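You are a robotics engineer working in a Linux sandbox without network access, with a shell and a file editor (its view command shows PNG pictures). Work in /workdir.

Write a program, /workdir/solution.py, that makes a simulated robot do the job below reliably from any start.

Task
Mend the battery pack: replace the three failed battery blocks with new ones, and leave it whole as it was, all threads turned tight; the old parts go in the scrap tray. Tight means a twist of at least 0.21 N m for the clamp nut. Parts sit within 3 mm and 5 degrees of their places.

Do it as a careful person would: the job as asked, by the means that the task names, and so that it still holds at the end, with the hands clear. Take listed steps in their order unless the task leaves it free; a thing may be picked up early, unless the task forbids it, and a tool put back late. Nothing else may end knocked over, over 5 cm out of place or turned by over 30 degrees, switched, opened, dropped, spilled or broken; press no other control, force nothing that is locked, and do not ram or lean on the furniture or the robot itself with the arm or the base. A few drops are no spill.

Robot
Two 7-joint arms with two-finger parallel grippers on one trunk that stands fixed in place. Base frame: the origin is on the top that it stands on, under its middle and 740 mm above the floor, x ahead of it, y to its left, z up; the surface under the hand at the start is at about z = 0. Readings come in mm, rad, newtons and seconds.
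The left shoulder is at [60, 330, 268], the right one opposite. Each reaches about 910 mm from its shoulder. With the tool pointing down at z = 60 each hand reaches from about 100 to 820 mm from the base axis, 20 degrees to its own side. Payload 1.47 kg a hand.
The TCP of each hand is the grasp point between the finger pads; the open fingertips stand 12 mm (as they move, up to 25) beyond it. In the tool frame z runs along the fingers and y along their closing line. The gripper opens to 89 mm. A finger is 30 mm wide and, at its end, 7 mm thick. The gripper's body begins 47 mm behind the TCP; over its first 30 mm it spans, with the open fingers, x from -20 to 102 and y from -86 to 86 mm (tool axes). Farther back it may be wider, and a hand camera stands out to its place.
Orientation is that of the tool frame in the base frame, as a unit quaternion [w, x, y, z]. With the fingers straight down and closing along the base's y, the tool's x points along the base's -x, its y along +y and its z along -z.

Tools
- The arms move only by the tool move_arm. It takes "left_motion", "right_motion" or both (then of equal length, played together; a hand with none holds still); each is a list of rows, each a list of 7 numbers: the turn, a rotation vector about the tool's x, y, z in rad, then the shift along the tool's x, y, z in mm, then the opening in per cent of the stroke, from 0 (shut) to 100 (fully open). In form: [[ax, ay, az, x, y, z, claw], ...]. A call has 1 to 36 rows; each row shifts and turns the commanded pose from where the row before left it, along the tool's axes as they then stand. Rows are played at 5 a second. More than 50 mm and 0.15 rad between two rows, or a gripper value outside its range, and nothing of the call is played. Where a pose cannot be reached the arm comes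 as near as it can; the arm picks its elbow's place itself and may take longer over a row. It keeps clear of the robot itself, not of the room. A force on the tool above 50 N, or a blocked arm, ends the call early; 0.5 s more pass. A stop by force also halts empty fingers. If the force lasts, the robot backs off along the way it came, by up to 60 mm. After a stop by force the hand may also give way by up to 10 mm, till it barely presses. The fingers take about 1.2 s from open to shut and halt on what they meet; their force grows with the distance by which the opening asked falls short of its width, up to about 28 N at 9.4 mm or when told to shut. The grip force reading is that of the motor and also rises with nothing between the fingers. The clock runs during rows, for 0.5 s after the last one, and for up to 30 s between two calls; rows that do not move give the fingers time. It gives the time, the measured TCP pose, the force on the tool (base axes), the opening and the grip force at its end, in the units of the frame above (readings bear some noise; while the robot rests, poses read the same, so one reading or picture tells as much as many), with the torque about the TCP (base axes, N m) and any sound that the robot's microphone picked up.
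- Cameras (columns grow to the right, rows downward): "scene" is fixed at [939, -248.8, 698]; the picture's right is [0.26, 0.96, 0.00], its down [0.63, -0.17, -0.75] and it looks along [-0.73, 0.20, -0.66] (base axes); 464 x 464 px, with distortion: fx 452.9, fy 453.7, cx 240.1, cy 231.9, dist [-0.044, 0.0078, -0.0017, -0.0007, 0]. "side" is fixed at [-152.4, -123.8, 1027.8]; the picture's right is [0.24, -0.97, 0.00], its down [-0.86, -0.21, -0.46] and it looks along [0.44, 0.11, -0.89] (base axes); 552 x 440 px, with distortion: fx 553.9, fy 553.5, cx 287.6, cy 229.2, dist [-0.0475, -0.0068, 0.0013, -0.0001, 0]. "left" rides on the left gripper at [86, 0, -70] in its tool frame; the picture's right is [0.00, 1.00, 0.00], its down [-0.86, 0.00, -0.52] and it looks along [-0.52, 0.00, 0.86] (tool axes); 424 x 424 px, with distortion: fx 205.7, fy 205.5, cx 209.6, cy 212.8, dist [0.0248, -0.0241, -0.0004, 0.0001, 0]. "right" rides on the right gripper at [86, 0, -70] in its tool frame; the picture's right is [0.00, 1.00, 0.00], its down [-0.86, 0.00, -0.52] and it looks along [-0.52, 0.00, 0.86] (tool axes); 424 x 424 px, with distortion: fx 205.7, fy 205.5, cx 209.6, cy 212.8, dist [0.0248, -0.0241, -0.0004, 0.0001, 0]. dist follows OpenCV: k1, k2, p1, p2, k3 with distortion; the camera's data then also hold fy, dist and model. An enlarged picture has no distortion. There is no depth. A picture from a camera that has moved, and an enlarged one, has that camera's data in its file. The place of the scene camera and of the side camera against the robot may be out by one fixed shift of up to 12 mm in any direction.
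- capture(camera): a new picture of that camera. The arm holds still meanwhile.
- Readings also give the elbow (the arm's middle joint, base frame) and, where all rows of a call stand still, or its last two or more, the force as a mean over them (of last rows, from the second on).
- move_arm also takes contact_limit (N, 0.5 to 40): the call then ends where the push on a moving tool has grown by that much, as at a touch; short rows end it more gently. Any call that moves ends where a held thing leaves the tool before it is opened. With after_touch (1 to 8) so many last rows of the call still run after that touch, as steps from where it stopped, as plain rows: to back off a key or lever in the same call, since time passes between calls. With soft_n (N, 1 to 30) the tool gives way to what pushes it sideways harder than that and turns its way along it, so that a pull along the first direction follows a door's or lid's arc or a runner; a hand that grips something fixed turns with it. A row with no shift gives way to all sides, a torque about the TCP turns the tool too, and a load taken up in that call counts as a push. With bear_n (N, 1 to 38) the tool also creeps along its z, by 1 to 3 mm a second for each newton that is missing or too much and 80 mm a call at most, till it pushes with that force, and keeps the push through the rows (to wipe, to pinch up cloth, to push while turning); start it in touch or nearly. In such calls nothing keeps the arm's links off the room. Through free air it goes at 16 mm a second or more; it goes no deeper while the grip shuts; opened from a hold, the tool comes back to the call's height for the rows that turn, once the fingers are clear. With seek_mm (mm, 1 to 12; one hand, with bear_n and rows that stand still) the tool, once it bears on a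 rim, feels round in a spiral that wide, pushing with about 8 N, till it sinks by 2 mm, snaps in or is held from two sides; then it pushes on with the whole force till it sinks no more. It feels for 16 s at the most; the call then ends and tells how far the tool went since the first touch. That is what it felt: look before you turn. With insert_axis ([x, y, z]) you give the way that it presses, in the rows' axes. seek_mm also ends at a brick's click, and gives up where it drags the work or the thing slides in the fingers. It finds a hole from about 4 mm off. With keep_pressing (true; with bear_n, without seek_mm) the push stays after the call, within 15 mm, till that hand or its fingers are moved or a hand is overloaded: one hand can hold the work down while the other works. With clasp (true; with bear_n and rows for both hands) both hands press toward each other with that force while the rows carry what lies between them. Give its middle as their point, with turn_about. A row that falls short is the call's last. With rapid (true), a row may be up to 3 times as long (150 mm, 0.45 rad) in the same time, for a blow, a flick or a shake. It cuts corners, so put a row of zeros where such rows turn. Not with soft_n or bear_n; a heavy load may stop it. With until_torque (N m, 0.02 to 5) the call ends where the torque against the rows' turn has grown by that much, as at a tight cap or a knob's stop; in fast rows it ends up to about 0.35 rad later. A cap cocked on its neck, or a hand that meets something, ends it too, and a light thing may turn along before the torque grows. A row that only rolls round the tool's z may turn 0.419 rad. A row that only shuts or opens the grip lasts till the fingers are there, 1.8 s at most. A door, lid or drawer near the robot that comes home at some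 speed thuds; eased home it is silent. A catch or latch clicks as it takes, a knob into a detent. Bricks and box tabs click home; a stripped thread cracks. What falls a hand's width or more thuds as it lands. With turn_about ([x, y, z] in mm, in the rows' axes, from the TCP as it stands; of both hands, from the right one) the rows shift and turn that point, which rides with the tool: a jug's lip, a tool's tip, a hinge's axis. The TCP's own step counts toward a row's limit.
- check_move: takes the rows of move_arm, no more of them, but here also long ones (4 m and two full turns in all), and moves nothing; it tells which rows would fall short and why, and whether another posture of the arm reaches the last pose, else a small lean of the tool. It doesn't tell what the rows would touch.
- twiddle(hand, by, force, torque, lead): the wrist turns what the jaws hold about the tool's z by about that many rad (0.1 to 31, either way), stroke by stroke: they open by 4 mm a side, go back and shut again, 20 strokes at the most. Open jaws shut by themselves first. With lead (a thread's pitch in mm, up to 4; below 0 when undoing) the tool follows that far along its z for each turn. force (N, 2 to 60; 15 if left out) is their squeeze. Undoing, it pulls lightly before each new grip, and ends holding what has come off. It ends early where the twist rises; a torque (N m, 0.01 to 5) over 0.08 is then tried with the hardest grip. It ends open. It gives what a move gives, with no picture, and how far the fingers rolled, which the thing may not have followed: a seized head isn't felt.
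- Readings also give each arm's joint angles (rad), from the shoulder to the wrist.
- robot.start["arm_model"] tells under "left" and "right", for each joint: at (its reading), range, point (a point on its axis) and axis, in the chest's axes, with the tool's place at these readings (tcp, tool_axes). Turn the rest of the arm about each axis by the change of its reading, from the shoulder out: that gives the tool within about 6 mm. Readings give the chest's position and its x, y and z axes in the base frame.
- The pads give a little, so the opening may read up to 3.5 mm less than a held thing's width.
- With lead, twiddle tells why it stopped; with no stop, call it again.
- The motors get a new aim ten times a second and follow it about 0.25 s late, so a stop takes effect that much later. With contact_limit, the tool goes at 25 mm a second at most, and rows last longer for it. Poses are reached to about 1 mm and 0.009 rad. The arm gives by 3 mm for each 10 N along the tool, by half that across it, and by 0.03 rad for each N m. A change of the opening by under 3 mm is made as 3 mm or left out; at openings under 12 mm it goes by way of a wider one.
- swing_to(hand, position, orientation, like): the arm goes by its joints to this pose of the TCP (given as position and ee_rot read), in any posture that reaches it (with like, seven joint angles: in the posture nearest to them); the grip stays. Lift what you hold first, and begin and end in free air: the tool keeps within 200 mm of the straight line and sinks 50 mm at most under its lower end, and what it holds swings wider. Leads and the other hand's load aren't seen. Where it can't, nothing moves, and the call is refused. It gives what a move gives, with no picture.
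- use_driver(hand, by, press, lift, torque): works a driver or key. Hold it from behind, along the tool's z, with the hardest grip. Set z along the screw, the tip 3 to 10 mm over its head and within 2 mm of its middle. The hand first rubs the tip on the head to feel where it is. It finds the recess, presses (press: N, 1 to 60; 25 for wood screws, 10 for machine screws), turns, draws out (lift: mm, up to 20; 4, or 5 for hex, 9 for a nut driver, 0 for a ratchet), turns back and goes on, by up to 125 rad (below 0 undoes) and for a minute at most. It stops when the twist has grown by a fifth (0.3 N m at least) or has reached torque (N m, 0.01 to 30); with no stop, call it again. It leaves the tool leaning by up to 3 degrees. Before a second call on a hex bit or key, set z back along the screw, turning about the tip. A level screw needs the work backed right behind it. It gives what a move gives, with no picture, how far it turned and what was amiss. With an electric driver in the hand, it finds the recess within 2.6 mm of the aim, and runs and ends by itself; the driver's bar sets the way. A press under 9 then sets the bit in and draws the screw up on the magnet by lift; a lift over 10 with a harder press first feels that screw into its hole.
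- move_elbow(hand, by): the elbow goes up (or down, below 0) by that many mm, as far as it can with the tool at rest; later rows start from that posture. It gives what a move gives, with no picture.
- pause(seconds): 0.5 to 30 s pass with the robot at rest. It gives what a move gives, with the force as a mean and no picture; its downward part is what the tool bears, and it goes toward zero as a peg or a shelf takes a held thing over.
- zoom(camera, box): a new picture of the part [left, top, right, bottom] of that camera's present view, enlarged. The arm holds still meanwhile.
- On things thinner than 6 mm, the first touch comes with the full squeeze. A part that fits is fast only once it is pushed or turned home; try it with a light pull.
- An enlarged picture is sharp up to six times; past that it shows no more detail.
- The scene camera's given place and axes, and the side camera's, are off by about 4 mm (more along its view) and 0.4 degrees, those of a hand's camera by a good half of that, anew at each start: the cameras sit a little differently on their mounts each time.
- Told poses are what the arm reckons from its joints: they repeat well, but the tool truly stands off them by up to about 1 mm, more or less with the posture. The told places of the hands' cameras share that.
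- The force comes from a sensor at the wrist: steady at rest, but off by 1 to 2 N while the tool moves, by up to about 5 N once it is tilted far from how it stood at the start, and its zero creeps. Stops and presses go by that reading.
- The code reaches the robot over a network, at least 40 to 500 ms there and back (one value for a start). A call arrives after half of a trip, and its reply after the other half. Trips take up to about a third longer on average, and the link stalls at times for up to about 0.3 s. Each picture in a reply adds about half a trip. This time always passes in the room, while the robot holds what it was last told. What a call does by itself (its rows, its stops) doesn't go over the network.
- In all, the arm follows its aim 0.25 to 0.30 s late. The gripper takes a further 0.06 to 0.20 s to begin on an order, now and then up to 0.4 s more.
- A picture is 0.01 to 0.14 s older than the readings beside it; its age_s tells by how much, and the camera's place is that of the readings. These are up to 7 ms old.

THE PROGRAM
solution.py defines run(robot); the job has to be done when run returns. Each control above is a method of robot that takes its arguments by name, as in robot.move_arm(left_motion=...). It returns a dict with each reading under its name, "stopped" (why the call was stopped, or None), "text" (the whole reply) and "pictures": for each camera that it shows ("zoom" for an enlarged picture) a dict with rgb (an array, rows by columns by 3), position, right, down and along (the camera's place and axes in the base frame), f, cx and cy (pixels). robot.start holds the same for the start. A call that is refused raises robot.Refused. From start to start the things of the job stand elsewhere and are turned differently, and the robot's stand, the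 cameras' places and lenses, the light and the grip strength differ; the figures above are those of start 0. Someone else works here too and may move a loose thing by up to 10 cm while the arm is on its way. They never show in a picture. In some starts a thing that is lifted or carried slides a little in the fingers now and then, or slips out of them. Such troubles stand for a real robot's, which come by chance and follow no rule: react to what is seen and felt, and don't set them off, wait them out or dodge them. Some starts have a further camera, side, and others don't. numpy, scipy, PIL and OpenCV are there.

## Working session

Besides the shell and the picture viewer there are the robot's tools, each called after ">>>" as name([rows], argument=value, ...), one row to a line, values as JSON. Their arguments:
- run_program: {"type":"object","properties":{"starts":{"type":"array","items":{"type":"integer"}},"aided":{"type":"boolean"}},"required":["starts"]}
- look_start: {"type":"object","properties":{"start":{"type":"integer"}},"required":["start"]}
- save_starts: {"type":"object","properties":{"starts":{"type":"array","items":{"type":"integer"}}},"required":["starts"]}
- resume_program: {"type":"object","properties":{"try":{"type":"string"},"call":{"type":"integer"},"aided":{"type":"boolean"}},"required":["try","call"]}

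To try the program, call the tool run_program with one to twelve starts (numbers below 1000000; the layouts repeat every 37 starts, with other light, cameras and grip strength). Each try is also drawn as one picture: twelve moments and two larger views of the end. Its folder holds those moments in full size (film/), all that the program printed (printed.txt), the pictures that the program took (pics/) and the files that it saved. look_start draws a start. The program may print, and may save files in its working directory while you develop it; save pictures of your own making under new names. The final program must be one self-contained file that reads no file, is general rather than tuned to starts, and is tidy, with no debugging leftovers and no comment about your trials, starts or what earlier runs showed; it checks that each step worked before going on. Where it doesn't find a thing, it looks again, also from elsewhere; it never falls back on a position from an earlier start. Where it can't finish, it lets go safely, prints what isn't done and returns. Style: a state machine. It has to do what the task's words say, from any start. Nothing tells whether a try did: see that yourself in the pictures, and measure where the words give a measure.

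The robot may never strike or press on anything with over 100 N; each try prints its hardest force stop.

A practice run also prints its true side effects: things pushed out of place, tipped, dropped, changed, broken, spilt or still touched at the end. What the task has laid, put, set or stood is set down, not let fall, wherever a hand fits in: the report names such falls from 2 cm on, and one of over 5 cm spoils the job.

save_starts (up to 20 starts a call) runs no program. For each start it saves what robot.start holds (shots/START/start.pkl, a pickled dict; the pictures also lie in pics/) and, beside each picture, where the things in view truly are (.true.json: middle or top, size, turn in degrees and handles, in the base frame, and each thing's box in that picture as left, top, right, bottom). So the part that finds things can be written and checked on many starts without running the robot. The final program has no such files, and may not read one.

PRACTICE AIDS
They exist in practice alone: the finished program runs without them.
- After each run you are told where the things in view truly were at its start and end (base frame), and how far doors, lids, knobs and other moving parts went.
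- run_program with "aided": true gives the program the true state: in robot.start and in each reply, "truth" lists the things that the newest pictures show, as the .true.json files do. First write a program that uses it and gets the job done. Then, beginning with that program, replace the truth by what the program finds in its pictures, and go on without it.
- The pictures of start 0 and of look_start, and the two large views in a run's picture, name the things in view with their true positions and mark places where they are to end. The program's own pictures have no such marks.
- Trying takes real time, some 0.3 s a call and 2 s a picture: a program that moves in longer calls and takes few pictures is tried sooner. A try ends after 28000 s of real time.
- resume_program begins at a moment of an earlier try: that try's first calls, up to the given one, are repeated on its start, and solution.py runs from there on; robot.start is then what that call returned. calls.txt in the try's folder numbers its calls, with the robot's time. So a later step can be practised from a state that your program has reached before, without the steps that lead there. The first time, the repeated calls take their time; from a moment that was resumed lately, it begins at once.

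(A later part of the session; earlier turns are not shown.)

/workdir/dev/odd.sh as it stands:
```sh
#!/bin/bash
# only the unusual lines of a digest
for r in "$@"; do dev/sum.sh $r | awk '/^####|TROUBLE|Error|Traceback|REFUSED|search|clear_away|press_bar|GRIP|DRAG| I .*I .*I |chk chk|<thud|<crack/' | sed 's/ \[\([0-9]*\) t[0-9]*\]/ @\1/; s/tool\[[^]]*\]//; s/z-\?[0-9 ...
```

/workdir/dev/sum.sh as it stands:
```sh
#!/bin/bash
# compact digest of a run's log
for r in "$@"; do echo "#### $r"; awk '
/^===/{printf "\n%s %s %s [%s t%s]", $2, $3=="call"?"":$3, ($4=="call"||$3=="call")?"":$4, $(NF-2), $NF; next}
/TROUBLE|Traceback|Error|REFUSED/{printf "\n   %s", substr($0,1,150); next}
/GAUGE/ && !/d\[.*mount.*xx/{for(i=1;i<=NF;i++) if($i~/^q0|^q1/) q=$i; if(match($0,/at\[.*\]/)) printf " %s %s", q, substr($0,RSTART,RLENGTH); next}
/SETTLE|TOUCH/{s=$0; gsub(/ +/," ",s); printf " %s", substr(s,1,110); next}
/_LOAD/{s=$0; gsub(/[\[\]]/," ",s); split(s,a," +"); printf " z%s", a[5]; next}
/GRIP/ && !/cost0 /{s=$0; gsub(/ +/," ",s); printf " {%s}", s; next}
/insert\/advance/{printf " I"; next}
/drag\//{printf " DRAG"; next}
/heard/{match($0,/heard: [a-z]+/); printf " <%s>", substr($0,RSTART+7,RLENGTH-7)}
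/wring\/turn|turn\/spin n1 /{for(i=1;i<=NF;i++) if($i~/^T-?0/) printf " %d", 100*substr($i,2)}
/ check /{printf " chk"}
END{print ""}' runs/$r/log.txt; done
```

>>> run_program(starts=[186,187,188,189,190,191,192,193,194,195,196,197], aided=true)

```text
start 186: the program ran to its end; ended at 1056 s after 603 calls; force stops 0; side effects: none; picture: runs/045_start186/film.png
truly, at the start (base frame, mm): battery block middle [419.0, 282.0, 33.0], turned 151.0 degrees; battery block middle [365.0, 103.0, 39.0], turned -90.0 degrees; battery block middle [275.0, 282.0, 33.0], turned 175.0 degrees; battery block middle [365.0, 19.0, 39.0], turned -90.0 degrees; battery block middle [365.0, -23.0, 39.0], turned -90.0 degrees; battery block middle [326.0, 476.0, 33.0], turned 0.0 degrees; clamp bar middle [365.0, 40.0, 80.0], turned -90.0 degrees; red bus bar middle [403.0, 40.0, 84.0], turned -90.0 degrees; black bus bar middle [327.0, 40.0, 84.0], turned -90.0 degrees; clamp nut middle [365.0, 180.0, 91.0], turned -90.0 degrees; clamp nut middle [365.0, -100.0, 91.0], turned -90.0 degrees; failed battery block middle [365.0, 145.0, 39.0], turned -90.0 degrees; failed battery block middle [365.0, 61.0, 39.0], turned -90.0 degrees; failed battery block middle [365.0, -65.0, 39.0], turned -90.0 degrees; scrap tray top [345.0, -290.0, 4.0], turned -90.0 degrees; battery cradle middle [365.0, 40.0, 43.0], turned -90.0 degrees
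truly, at the end (base frame, mm): battery block middle [364.0, 145.0, 39.0], turned -90.0 degrees; battery block middle [365.0, 103.0, 39.0], turned -90.0 degrees; battery block middle [364.0, -65.0, 39.0], turned -90.0 degrees; battery block middle [365.0, 19.0, 39.0], turned -90.0 degrees; battery block middle [365.0, -23.0, 39.0], turned -90.0 degrees; battery block middle [365.0, 61.0, 39.0], turned -90.0 degrees; clamp bar middle [364.0, 41.0, 80.0], turned -90.0 degrees; red bus bar middle [403.0, 40.0, 84.0], turned -90.0 degrees; black bus bar middle [327.0, 40.0, 84.0], turned -90.0 degrees; clamp nut middle [365.0, 180.0, 91.0], turned 43.0 degrees; clamp nut middle [365.0, -100.0, 91.0], turned -108.0 degrees; failed battery block middle [257.0, -323.0, 37.0], turned 180.0 degrees; failed battery block middle [291.0, -222.0, 37.0], turned -90.0 degrees; failed battery block middle [439.0, -257.0, 37.0], turned 180.0 degrees; scrap tray top [345.0, -290.0, 4.0], turned -90.0 degrees; scrap tray middle [345.0, -290.0, 20.0], turned -90.0 degrees
The pack is mended.
clock 1056 calls 603

start 187: the program ran to its end; ended at 936 s after 522 calls; force stops 0; side effects: none; picture: runs/045_start187/film.png
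truly, at the start (base frame, mm): battery block middle [480.0, 45.0, 33.0], turned -38.0 degrees; battery block middle [365.0, 3.0, 39.0], turned -90.0 degrees; battery block middle [430.0, 154.0, 33.0], turned -120.0 degrees; battery block middle [365.0, -81.0, 39.0], turned -90.0 degrees; battery block middle [365.0, -123.0, 39.0], turned -90.0 degrees; battery block middle [238.0, 227.0, 33.0], turned -69.0 degrees; clamp bar middle [365.0, -60.0, 80.0], turned -90.0 degrees; red bus bar middle [403.0, -60.0, 84.0], turned -90.0 degrees; black bus bar middle [327.0, -60.0, 84.0], turned -90.0 degrees; clamp nut middle [365.0, 80.0, 91.0], turned -90.0 degrees; clamp nut middle [365.0, -200.0, 91.0], turned -90.0 degrees; failed battery block middle [365.0, 45.0, 39.0], turned -90.0 degrees; failed battery block middle [365.0, -39.0, 39.0], turned -90.0 degrees; failed battery block middle [365.0, -165.0, 39.0], turned -90.0 degrees; scrap tray top [345.0, -390.0, 4.0], turned -90.0 degrees; leaflet middle [645.0, -50.0, 133.0], turned -88.0 degrees
truly, at the end (base frame, mm): battery block middle [364.0, -166.0, 39.0], turned -90.0 degrees; battery block middle [364.0, 3.0, 39.0], turned -90.0 degrees; battery block middle [364.0, -39.0, 39.0], turned -90.0 degrees; battery block middle [364.0, -81.0, 39.0], turned -90.0 degrees; battery block middle [364.0, -123.0, 39.0], turned -90.0 degrees; battery block middle [364.0, 44.0, 39.0], turned -90.0 degrees; clamp bar middle [364.0, -61.0, 80.0], turned -90.0 degrees; red bus bar middle [403.0, -60.0, 84.0], turned -90.0 degrees; black bus bar middle [327.0, -60.0, 84.0], turned -90.0 degrees; clamp nut middle [365.0, 80.0, 91.0], turned -37.0 degrees; clamp nut middle [364.0, -200.0, 91.0], turned 135.0 degrees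; failed battery block middle [400.0, -462.0, 37.0], turned 90.0 degrees; failed battery block middle [255.0, -355.0, 37.0], turned 180.0 degrees; failed battery block middle [435.0, -358.0, 37.0], turned 180.0 degrees; scrap tray top [345.0, -390.0, 4.0], turned -90.0 degrees; scrap tray middle [345.0, -390.0, 20.0], turned -90.0 degrees
The pack is mended.
clock 936 calls 522

start 188: the program ran to its end; ended at 1116 s after 583 calls; force stops 0; side effects: none; picture: runs/045_start188/film.png
truly, at the start (base frame, mm): battery block middle [489.0, 30.0, 33.0], turned -147.0 degrees; battery block middle [365.0, 53.0, 39.0], turned -90.0 degrees; battery block middle [456.0, 393.0, 33.0], turned -165.0 degrees; battery block middle [365.0, -31.0, 39.0], turned -90.0 degrees; battery block middle [365.0, -73.0, 39.0], turned -90.0 degrees; battery block middle [183.0, 342.0, 33.0], turned -129.0 degrees; clamp bar middle [365.0, -10.0, 80.0], turned -90.0 degrees; red bus bar middle [403.0, -10.0, 84.0], turned -90.0 degrees; black bus bar middle [327.0, -10.0, 84.0], turned -90.0 degrees; clamp nut middle [365.0, 130.0, 91.0], turned -90.0 degrees; clamp nut middle [365.0, -150.0, 91.0], turned -90.0 degrees; failed battery block middle [365.0, 95.0, 39.0], turned -90.0 degrees; failed battery block middle [365.0, 11.0, 39.0], turned -90.0 degrees; failed battery block middle [365.0, -115.0, 39.0], turned -90.0 degrees; scrap tray top [345.0, -340.0, 4.0], turned -90.0 degrees; scrap tray middle [345.0, -340.0, 20.0], turned -90.0 degrees
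truly, at the end (base frame, mm): battery block middle [364.0, 11.0, 39.0], turned -90.0 degrees; battery block middle [364.0, 53.0, 39.0], turned -90.0 degrees; battery block middle [364.0, 95.0, 39.0], turned -90.0 degrees; battery block middle [364.0, -31.0, 39.0], turned -90.0 degrees; battery block middle [364.0, -73.0, 39.0], turned -90.0 degrees; battery block middle [364.0, -114.0, 39.0], turned -90.0 degrees; clamp bar middle [363.0, -9.0, 80.0], turned -90.0 degrees; red bus bar middle [402.0, -10.0, 84.0], turned -90.0 degrees; black bus bar middle [326.0, -10.0, 84.0], turned -90.0 degrees; clamp nut middle [365.0, 130.0, 91.0], turned 130.0 degrees; clamp nut middle [363.0, -150.0, 91.0], turned 174.0 degrees; failed battery block middle [398.0, -411.0, 37.0], turned 90.0 degrees; failed battery block middle [255.0, -305.0, 37.0], turned 180.0 degrees; failed battery block middle [435.0, -306.0, 37.0], turned 180.0 degrees; scrap tray top [345.0, -340.0, 4.0], turned -90.0 degrees; scrap tray middle [345.0, -340.0, 20.0], turned -90.0 degrees
The pack is mended.
clock 1116 calls 583

start 189: the program ran to its end; ended at 1034 s after 566 calls; force stops 0; side effects: none; picture: runs/045_start189/film.png
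truly, at the start (base frame, mm): battery block middle [375.0, 395.0, 33.0], turned 133.0 degrees; battery block middle [365.0, 3.0, 39.0], turned -90.0 degrees; battery block middle [246.0, 299.0, 33.0], turned -96.0 degrees; battery block middle [365.0, -81.0, 39.0], turned -90.0 degrees; battery block middle [365.0, -123.0, 39.0], turned -90.0 degrees; battery block middle [327.0, 202.0, 33.0], turned 150.0 degrees; clamp bar middle [365.0, -60.0, 80.0], turned -90.0 degrees; red bus bar middle [403.0, -60.0, 84.0], turned -90.0 degrees; black bus bar middle [327.0, -60.0, 84.0], turned -90.0 degrees; clamp nut middle [365.0, 80.0, 91.0], turned -90.0 degrees; clamp nut middle [365.0, -200.0, 91.0], turned -90.0 degrees; failed battery block middle [365.0, 45.0, 39.0], turned -90.0 degrees; failed battery block middle [365.0, -39.0, 39.0], turned -90.0 degrees; failed battery block middle [365.0, -165.0, 39.0], turned -90.0 degrees; scrap tray top [345.0, -390.0, 4.0], turned -90.0 degrees; leaflet middle [620.0, 18.0, 133.0], turned -85.0 degrees
truly, at the end (base frame, mm): battery block middle [365.0, 45.0, 39.0], turned -90.0 degrees; battery block middle [365.0, 3.0, 39.0], turned -90.0 degrees; battery block middle [365.0, -164.0, 39.0], turned -90.0 degrees; battery block middle [365.0, -81.0, 39.0], turned -90.0 degrees; battery block middle [365.0, -123.0, 39.0], turned -90.0 degrees; battery block middle [365.0, -39.0, 39.0], turned -90.0 degrees; clamp bar middle [364.0, -60.0, 80.0], turned -90.0 degrees; red bus bar middle [403.0, -60.0, 84.0], turned -90.0 degrees; black bus bar middle [327.0, -60.0, 84.0], turned -90.0 degrees; clamp nut middle [365.0, 80.0, 91.0], turned -26.0 degrees; clamp nut middle [365.0, -200.0, 91.0], turned -80.0 degrees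; failed battery block middle [401.0, -459.0, 37.0], turned -90.0 degrees; failed battery block middle [255.0, -356.0, 37.0], turned -180.0 degrees; failed battery block middle [433.0, -354.0, 37.0], turned 180.0 degrees; scrap tray top [345.0, -390.0, 4.0], turned -90.0 degrees; scrap tray middle [345.0, -390.0, 20.0], turned -90.0 degrees
SCRAP_BLOCK: the failed block slipped out of the fingers
The pack is mended.
clock 1034 calls 566

start 190: the program ran to its end; ended at 1114 s after 578 calls; force stops 0; side effects: none; picture: runs/045_start190/film.png
truly, at the start (base frame, mm): battery block middle [438.0, 322.0, 33.0], turned -31.0 degrees; battery block middle [315.0, 103.0, 39.0], turned -90.0 degrees; battery block middle [344.0, 234.0, 33.0], turned 85.0 degrees; battery block middle [315.0, 19.0, 39.0], turned -90.0 degrees; battery block middle [315.0, -23.0, 39.0], turned -90.0 degrees; battery block middle [76.0, 107.0, 33.0], turned -121.0 degrees; clamp bar middle [315.0, 40.0, 80.0], turned -90.0 degrees; red bus bar middle [353.0, 40.0, 84.0], turned -90.0 degrees; black bus bar middle [277.0, 40.0, 84.0], turned -90.0 degrees; clamp nut middle [315.0, 180.0, 91.0], turned -90.0 degrees; clamp nut middle [315.0, -100.0, 91.0], turned -90.0 degrees; failed battery block middle [315.0, 145.0, 39.0], turned -90.0 degrees; failed battery block middle [315.0, 61.0, 39.0], turned -90.0 degrees; failed battery block middle [315.0, -65.0, 39.0], turned -90.0 degrees; scrap tray top [295.0, -290.0, 4.0], turned -90.0 degrees; leaflet middle [587.0, -62.0, 133.0], turned -92.0 degrees
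truly, at the end (base frame, mm): battery block middle [315.0, -65.0, 39.0], turned -90.0 degrees; battery block middle [315.0, 103.0, 39.0], turned -90.0 degrees; battery block middle [315.0, 145.0, 39.0], turned -90.0 degrees; battery block middle [315.0, 19.0, 39.0], turned -90.0 degrees; battery block middle [315.0, -23.0, 39.0], turned -90.0 degrees; battery block middle [315.0, 61.0, 39.0], turned -90.0 degrees; clamp bar middle [314.0, 40.0, 80.0], turned -90.0 degrees; red bus bar middle [353.0, 40.0, 84.0], turned -90.0 degrees; black bus bar middle [277.0, 40.0, 84.0], turned -90.0 degrees; clamp nut middle [315.0, 180.0, 91.0], turned 176.0 degrees; clamp nut middle [315.0, -100.0, 91.0], turned -38.0 degrees; failed battery block middle [351.0, -361.0, 37.0], turned 90.0 degrees; failed battery block middle [207.0, -255.0, 37.0], turned -180.0 degrees; failed battery block middle [384.0, -253.0, 37.0], turned -178.0 degrees; scrap tray top [295.0, -290.0, 4.0], turned -90.0 degrees; scrap tray middle [295.0, -290.0, 20.0], turned -90.0 degrees
The pack is mended.
clock 1114 calls 578

start 191: the program ran to its end; ended at 1027 s after 577 calls; force stops 0; side effects: none; picture: runs/045_start191/film.png
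truly, at the start (base frame, mm): battery block middle [206.0, 418.0, 33.0], turned 12.0 degrees; battery block middle [315.0, 53.0, 39.0], turned -90.0 degrees; battery block middle [375.0, 430.0, 33.0], turned -125.0 degrees; battery block middle [315.0, -31.0, 39.0], turned -90.0 degrees; battery block middle [315.0, -73.0, 39.0], turned -90.0 degrees; battery block middle [263.0, 273.0, 33.0], turned -154.0 degrees; clamp bar middle [315.0, -10.0, 80.0], turned -90.0 degrees; red bus bar middle [353.0, -10.0, 84.0], turned -90.0 degrees; black bus bar middle [277.0, -10.0, 84.0], turned -90.0 degrees; clamp nut middle [315.0, 130.0, 91.0], turned -90.0 degrees; clamp nut middle [315.0, -150.0, 91.0], turned -90.0 degrees; failed battery block middle [315.0, 95.0, 39.0], turned -90.0 degrees; failed battery block middle [315.0, 11.0, 39.0], turned -90.0 degrees; failed battery block middle [315.0, -115.0, 39.0], turned -90.0 degrees; scrap tray top [295.0, -340.0, 4.0], turned -90.0 degrees; leaflet middle [570.0, -139.0, 133.0], turned -92.0 degrees
truly, at the end (base frame, mm): battery block middle [315.0, 96.0, 39.0], turned -90.0 degrees; battery block middle [315.0, 53.0, 39.0], turned -90.0 degrees; battery block middle [314.0, -115.0, 39.0], turned -90.0 degrees; battery block middle [315.0, -31.0, 39.0], turned -90.0 degrees; battery block middle [315.0, -73.0, 39.0], turned -90.0 degrees; battery block middle [315.0, 12.0, 39.0], turned -90.0 degrees; clamp bar middle [314.0, -10.0, 80.0], turned -90.0 degrees; red bus bar middle [353.0, -10.0, 84.0], turned -90.0 degrees; black bus bar middle [277.0, -10.0, 84.0], turned -90.0 degrees; clamp nut middle [315.0, 130.0, 91.0], turned -100.0 degrees; clamp nut middle [314.0, -150.0, 91.0], turned 7.0 degrees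; failed battery block middle [350.0, -409.0, 37.0], turned -90.0 degrees; failed battery block middle [240.0, -271.0, 37.0], turned -90.0 degrees; failed battery block middle [386.0, -305.0, 37.0], turned -180.0 degrees; scrap tray top [295.0, -340.0, 4.0], turned -90.0 degrees; scrap tray middle [295.0, -340.0, 20.0], turned -90.0 degrees
The pack is mended.
clock 1027 calls 577

start 192: the program ran to its end; ended at 1404 s after 758 calls; force stops 0; side effects: none; picture: runs/045_start192/film.png
truly, at the start (base frame, mm): battery block middle [300.0, 260.0, 33.0], turned -126.0 degrees; battery block middle [315.0, 103.0, 39.0], turned -90.0 degrees; battery block middle [411.0, 550.0, 33.0], turned -71.0 degrees; battery block middle [315.0, 19.0, 39.0], turned -90.0 degrees; battery block middle [315.0, -23.0, 39.0], turned -90.0 degrees; battery block middle [433.0, 233.0, 33.0], turned 163.0 degrees; clamp bar middle [315.0, 40.0, 80.0], turned -90.0 degrees; red bus bar middle [353.0, 40.0, 84.0], turned -90.0 degrees; black bus bar middle [277.0, 40.0, 84.0], turned -90.0 degrees; clamp nut middle [315.0, 180.0, 91.0], turned -90.0 degrees; clamp nut middle [315.0, -100.0, 91.0], turned -90.0 degrees; failed battery block middle [315.0, 145.0, 39.0], turned -90.0 degrees; failed battery block middle [315.0, 61.0, 39.0], turned -90.0 degrees; failed battery block middle [315.0, -65.0, 39.0], turned -90.0 degrees; scrap tray top [295.0, -290.0, 4.0], turned -90.0 degrees; leaflet middle [587.0, -44.0, 133.0], turned -91.0 degrees
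truly, at the end (base frame, mm): battery block middle [314.0, 145.0, 39.0], turned -90.0 degrees; battery block middle [315.0, 103.0, 39.0], turned -90.0 degrees; battery block middle [316.0, 61.0, 39.0], turned -90.0 degrees; battery block middle [315.0, 19.0, 39.0], turned -90.0 degrees; battery block middle [316.0, -22.0, 39.0], turned -90.0 degrees; battery block middle [315.0, -65.0, 39.0], turned -90.0 degrees; clamp bar middle [314.0, 40.0, 80.0], turned -90.0 degrees; red bus bar middle [353.0, 40.0, 84.0], turned -90.0 degrees; black bus bar middle [277.0, 40.0, 84.0], turned -90.0 degrees; clamp nut middle [315.0, 180.0, 91.0], turned -148.0 degrees; clamp nut middle [315.0, -100.0, 91.0], turned -161.0 degrees; failed battery block middle [351.0, -360.0, 37.0], turned -90.0 degrees; failed battery block middle [207.0, -255.0, 37.0], turned -180.0 degrees; failed battery block middle [386.0, -253.0, 37.0], turned -180.0 degrees; scrap tray top [295.0, -290.0, 4.0], turned -90.0 degrees; scrap tray middle [295.0, -290.0, 20.0], turned -90.0 degrees
FIT_BAR: the clamp bar does not go into its place
FIT_BAR: the clamp bar does not go into its place
The pack is mended.
clock 1404 calls 758

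start 193: the program ran to its end; ended at 950 s after 545 calls; force stops 0; side effects: none; picture: runs/045_start193/film.png
truly, at the start (base frame, mm): battery block middle [344.0, 248.0, 33.0], turned 105.0 degrees; battery block middle [365.0, 3.0, 39.0], turned -90.0 degrees; battery block middle [452.0, 353.0, 33.0], turned -84.0 degrees; battery block middle [365.0, -81.0, 39.0], turned -90.0 degrees; battery block middle [365.0, -123.0, 39.0], turned -90.0 degrees; battery block middle [188.0, -4.0, 33.0], turned 28.0 degrees; clamp bar middle [365.0, -60.0, 80.0], turned -90.0 degrees; red bus bar middle [403.0, -60.0, 84.0], turned -90.0 degrees; black bus bar middle [327.0, -60.0, 84.0], turned -90.0 degrees; clamp nut middle [365.0, 80.0, 91.0], turned -90.0 degrees; clamp nut middle [365.0, -200.0, 91.0], turned -90.0 degrees; failed battery block middle [365.0, 45.0, 39.0], turned -90.0 degrees; failed battery block middle [365.0, -39.0, 39.0], turned -90.0 degrees; failed battery block middle [365.0, -165.0, 39.0], turned -90.0 degrees; scrap tray top [345.0, -390.0, 4.0], turned -90.0 degrees; leaflet middle [556.0, -27.0, 133.0], turned -90.0 degrees
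truly, at the end (base frame, mm): battery block middle [365.0, -39.0, 39.0], turned -90.0 degrees; battery block middle [365.0, 3.0, 39.0], turned -90.0 degrees; battery block middle [365.0, -164.0, 39.0], turned -90.0 degrees; battery block middle [365.0, -81.0, 39.0], turned -90.0 degrees; battery block middle [365.0, -123.0, 39.0], turned -90.0 degrees; battery block middle [364.0, 45.0, 39.0], turned -90.0 degrees; clamp bar middle [364.0, -60.0, 80.0], turned -90.0 degrees; red bus bar middle [403.0, -59.0, 84.0], turned -90.0 degrees; black bus bar middle [327.0, -60.0, 84.0], turned -90.0 degrees; clamp nut middle [365.0, 80.0, 91.0], turned -39.0 degrees; clamp nut middle [365.0, -200.0, 91.0], turned 143.0 degrees; failed battery block middle [401.0, -461.0, 37.0], turned -90.0 degrees; failed battery block middle [255.0, -354.0, 37.0], turned -180.0 degrees; failed battery block middle [435.0, -353.0, 37.0], turned -180.0 degrees; scrap tray top [345.0, -390.0, 4.0], turned -90.0 degrees; scrap tray middle [345.0, -390.0, 20.0], turned -90.0 degrees
The pack is mended.
clock 950 calls 545

start 194: the program ran to its end; ended at 1048 s after 523 calls; force stops 0; side effects: none; picture: runs/045_start194/film.png
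truly, at the start (base frame, mm): battery block middle [498.0, 324.0, 33.0], turned -132.0 degrees; battery block middle [365.0, 103.0, 39.0], turned -90.0 degrees; battery block middle [487.0, 214.0, 33.0], turned -156.0 degrees; battery block middle [365.0, 19.0, 39.0], turned -90.0 degrees; battery block middle [365.0, -23.0, 39.0], turned -90.0 degrees; battery block middle [362.0, 364.0, 33.0], turned 176.0 degrees; clamp bar middle [365.0, 40.0, 80.0], turned -90.0 degrees; red bus bar middle [403.0, 40.0, 84.0], turned -90.0 degrees; black bus bar middle [327.0, 40.0, 84.0], turned -90.0 degrees; clamp nut middle [365.0, 180.0, 91.0], turned -90.0 degrees; clamp nut middle [365.0, -100.0, 91.0], turned -90.0 degrees; failed battery block middle [365.0, 145.0, 39.0], turned -90.0 degrees; failed battery block middle [365.0, 61.0, 39.0], turned -90.0 degrees; failed battery block middle [365.0, -65.0, 39.0], turned -90.0 degrees; scrap tray top [345.0, -290.0, 4.0], turned -90.0 degrees; battery cradle middle [365.0, 40.0, 43.0], turned -90.0 degrees
truly, at the end (base frame, mm): battery block middle [365.0, 61.0, 39.0], turned -90.0 degrees; battery block middle [365.0, 103.0, 39.0], turned -90.0 degrees; battery block middle [366.0, -65.0, 39.0], turned -90.0 degrees; battery block middle [365.0, 19.0, 39.0], turned -90.0 degrees; battery block middle [365.0, -23.0, 39.0], turned -90.0 degrees; battery block middle [365.0, 145.0, 39.0], turned -90.0 degrees; clamp bar middle [364.0, 40.0, 80.0], turned -90.0 degrees; red bus bar middle [403.0, 40.0, 84.0], turned -90.0 degrees; black bus bar middle [327.0, 40.0, 84.0], turned -90.0 degrees; clamp nut middle [365.0, 180.0, 91.0], turned -96.0 degrees; clamp nut middle [365.0, -100.0, 91.0], turned 132.0 degrees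; failed battery block middle [255.0, -324.0, 37.0], turned 180.0 degrees; failed battery block middle [290.0, -220.0, 37.0], turned -90.0 degrees; failed battery block middle [433.0, -257.0, 37.0], turned 180.0 degrees; scrap tray top [345.0, -290.0, 4.0], turned -90.0 degrees; scrap tray middle [345.0, -290.0, 20.0], turned -90.0 degrees
The pack is mended.
clock 1048 calls 523

start 195: the program ran to its end; ended at 1308 s after 626 calls; force stops 0; side effects: none; picture: runs/045_start195/film.png
truly, at the start (base frame, mm): battery block middle [133.0, 215.0, 33.0], turned 156.0 degrees; battery block middle [365.0, 3.0, 39.0], turned -90.0 degrees; battery block middle [206.0, -62.0, 33.0], turned 153.0 degrees; battery block middle [365.0, -81.0, 39.0], turned -90.0 degrees; battery block middle [365.0, -123.0, 39.0], turned -90.0 degrees; battery block middle [360.0, 253.0, 33.0], turned -24.0 degrees; clamp bar middle [365.0, -60.0, 80.0], turned -90.0 degrees; red bus bar middle [403.0, -60.0, 84.0], turned -90.0 degrees; black bus bar middle [327.0, -60.0, 84.0], turned -90.0 degrees; clamp nut middle [365.0, 80.0, 91.0], turned -90.0 degrees; clamp nut middle [365.0, -200.0, 91.0], turned -90.0 degrees; failed battery block middle [365.0, 45.0, 39.0], turned -90.0 degrees; failed battery block middle [365.0, -39.0, 39.0], turned -90.0 degrees; failed battery block middle [365.0, -165.0, 39.0], turned -90.0 degrees; scrap tray top [345.0, -390.0, 4.0], turned -90.0 degrees; leaflet middle [538.0, 32.0, 133.0], turned -89.0 degrees
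truly, at the end (base frame, mm): battery block middle [364.0, -39.0, 39.0], turned -90.0 degrees; battery block middle [364.0, 3.0, 39.0], turned -90.0 degrees; battery block middle [365.0, -164.0, 39.0], turned -90.0 degrees; battery block middle [365.0, -81.0, 39.0], turned -90.0 degrees; battery block middle [365.0, -123.0, 39.0], turned -90.0 degrees; battery block middle [364.0, 46.0, 39.0], turned -90.0 degrees; clamp bar middle [364.0, -60.0, 80.0], turned -90.0 degrees; red bus bar middle [403.0, -60.0, 84.0], turned -90.0 degrees; black bus bar middle [327.0, -60.0, 84.0], turned -90.0 degrees; clamp nut middle [365.0, 80.0, 91.0], turned -45.0 degrees; clamp nut middle [365.0, -200.0, 91.0], turned 53.0 degrees; failed battery block middle [400.0, -459.0, 37.0], turned 90.0 degrees; failed battery block middle [257.0, -355.0, 37.0], turned -180.0 degrees; failed battery block middle [437.0, -357.0, 37.0], turned -180.0 degrees; scrap tray top [345.0, -390.0, 4.0], turned -90.0 degrees; scrap tray middle [345.0, -390.0, 20.0], turned -90.0 degrees
The pack is mended.
clock 1307 calls 626

start 196: the program ran to its end; ended at 1152 s after 625 calls; force stops 0; side effects: none; picture: runs/045_start196/film.png
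truly, at the start (base frame, mm): battery block middle [225.0, 169.0, 33.0], turned -10.0 degrees; battery block middle [365.0, 153.0, 39.0], turned -90.0 degrees; battery block middle [412.0, 419.0, 33.0], turned 1.0 degrees; battery block middle [365.0, 69.0, 39.0], turned -90.0 degrees; battery block middle [365.0, 27.0, 39.0], turned -90.0 degrees; battery block middle [474.0, 194.0, 33.0], turned 167.0 degrees; clamp bar middle [365.0, 90.0, 80.0], turned -90.0 degrees; red bus bar middle [403.0, 90.0, 84.0], turned -90.0 degrees; black bus bar middle [327.0, 90.0, 84.0], turned -90.0 degrees; clamp nut middle [365.0, 230.0, 91.0], turned -90.0 degrees; clamp nut middle [365.0, -50.0, 91.0], turned -90.0 degrees; failed battery block middle [365.0, 195.0, 39.0], turned -90.0 degrees; failed battery block middle [365.0, 111.0, 39.0], turned -90.0 degrees; failed battery block middle [365.0, -15.0, 39.0], turned -90.0 degrees; scrap tray top [345.0, -240.0, 4.0], turned -90.0 degrees; battery cradle middle [365.0, 90.0, 43.0], turned -90.0 degrees
truly, at the end (base frame, mm): battery block middle [365.0, 194.0, 39.0], turned -90.0 degrees; battery block middle [365.0, 153.0, 39.0], turned -90.0 degrees; battery block middle [365.0, 110.0, 39.0], turned -90.0 degrees; battery block middle [365.0, 68.0, 39.0], turned -90.0 degrees; battery block middle [365.0, 27.0, 39.0], turned -90.0 degrees; battery block middle [364.0, -16.0, 39.0], turned -90.0 degrees; clamp bar middle [364.0, 91.0, 80.0], turned -90.0 degrees; red bus bar middle [403.0, 90.0, 84.0], turned -90.0 degrees; black bus bar middle [327.0, 90.0, 84.0], turned -90.0 degrees; clamp nut middle [365.0, 230.0, 91.0], turned -158.0 degrees; clamp nut middle [365.0, -50.0, 91.0], turned 124.0 degrees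; failed battery block middle [399.0, -312.0, 37.0], turned -90.0 degrees; failed battery block middle [291.0, -170.0, 37.0], turned -90.0 degrees; failed battery block middle [435.0, -204.0, 37.0], turned -180.0 degrees; scrap tray top [345.0, -240.0, 4.0], turned -90.0 degrees
FIT_BLOCK: the new block slipped out of the fingers
The pack is mended.
clock 1152 calls 625

start 197: the program ran to its end; ended at 1627 s after 948 calls; force stops 0; side effects: none; picture: runs/045_start197/film.png
truly, at the start (base frame, mm): battery block middle [195.0, 310.0, 33.0], turned -27.0 degrees; battery block middle [315.0, 103.0, 39.0], turned -90.0 degrees; battery block middle [86.0, 124.0, 33.0], turned -156.0 degrees; battery block middle [315.0, 19.0, 39.0], turned -90.0 degrees; battery block middle [315.0, -23.0, 39.0], turned -90.0 degrees; battery block middle [380.0, 272.0, 33.0], turned -78.0 degrees; clamp bar middle [315.0, 40.0, 80.0], turned -90.0 degrees; red bus bar middle [353.0, 40.0, 84.0], turned -90.0 degrees; black bus bar middle [277.0, 40.0, 84.0], turned -90.0 degrees; clamp nut middle [315.0, 180.0, 91.0], turned -90.0 degrees; clamp nut middle [315.0, -100.0, 91.0], turned -90.0 degrees; failed battery block middle [315.0, 145.0, 39.0], turned -90.0 degrees; failed battery block middle [315.0, 61.0, 39.0], turned -90.0 degrees; failed battery block middle [315.0, -65.0, 39.0], turned -90.0 degrees; scrap tray top [295.0, -290.0, 4.0], turned -90.0 degrees; leaflet middle [587.0, 102.0, 133.0], turned -87.0 degrees
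truly, at the end (base frame, mm): battery block middle [314.0, 62.0, 39.0], turned -90.0 degrees; battery block middle [315.0, 103.0, 39.0], turned -90.0 degrees; battery block middle [315.0, -65.0, 39.0], turned -90.0 degrees; battery block middle [315.0, 19.0, 39.0], turned -90.0 degrees; battery block middle [315.0, -23.0, 39.0], turned -90.0 degrees; battery block middle [315.0, 146.0, 39.0], turned -90.0 degrees; clamp bar middle [314.0, 40.0, 80.0], turned -90.0 degrees; red bus bar middle [353.0, 40.0, 84.0], turned -90.0 degrees; black bus bar middle [277.0, 40.0, 84.0], turned -90.0 degrees; clamp nut middle [315.0, 180.0, 91.0], turned -142.0 degrees; clamp nut middle [315.0, -100.0, 91.0], turned -48.0 degrees; failed battery block middle [350.0, -359.0, 37.0], turned -90.0 degrees; failed battery block middle [240.0, -220.0, 37.0], turned -90.0 degrees; failed battery block middle [386.0, -254.0, 37.0], turned 180.0 degrees; scrap tray top [295.0, -290.0, 4.0], turned -90.0 degrees; scrap tray middle [295.0, -290.0, 20.0], turned -90.0 degrees
PUT_ASIDE: the red bus bar met something on its way down
PUT_ASIDE: the red bus bar met something on its way down
PUT_ASIDE: the red bus bar met something on its way down
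RECOVER: the red bus bar slipped out of the fingers
PUT_ASIDE: the new block slipped out of the fingers
FIT_BLOCK: the new block slipped out of the fingers
FIT_BAR: the black bus bar slipped out of the fingers
The pack is mended.
clock 1627 calls 948
```

```bash
cd /workdir && ls runs | tail -15 && W=210 N=60 dev/odd.sh runs/045_start192 runs/045_start197
```

```text
042_start160
043_start160
044_start160
045_start186
045_start187
045_start188
045_start189
045_start190
045_start191
045_start192
045_start193
045_start194
045_start195
045_start196
045_start197
#### runs/045_start192
#### runs/045_start197awk: fatal: cannot open file `runs/runs/045_start192/log.txt' for reading: No such file or directory
awk: fatal: cannot open file `runs/runs/045_start197/log.txt' for reading: No such file or directory
```

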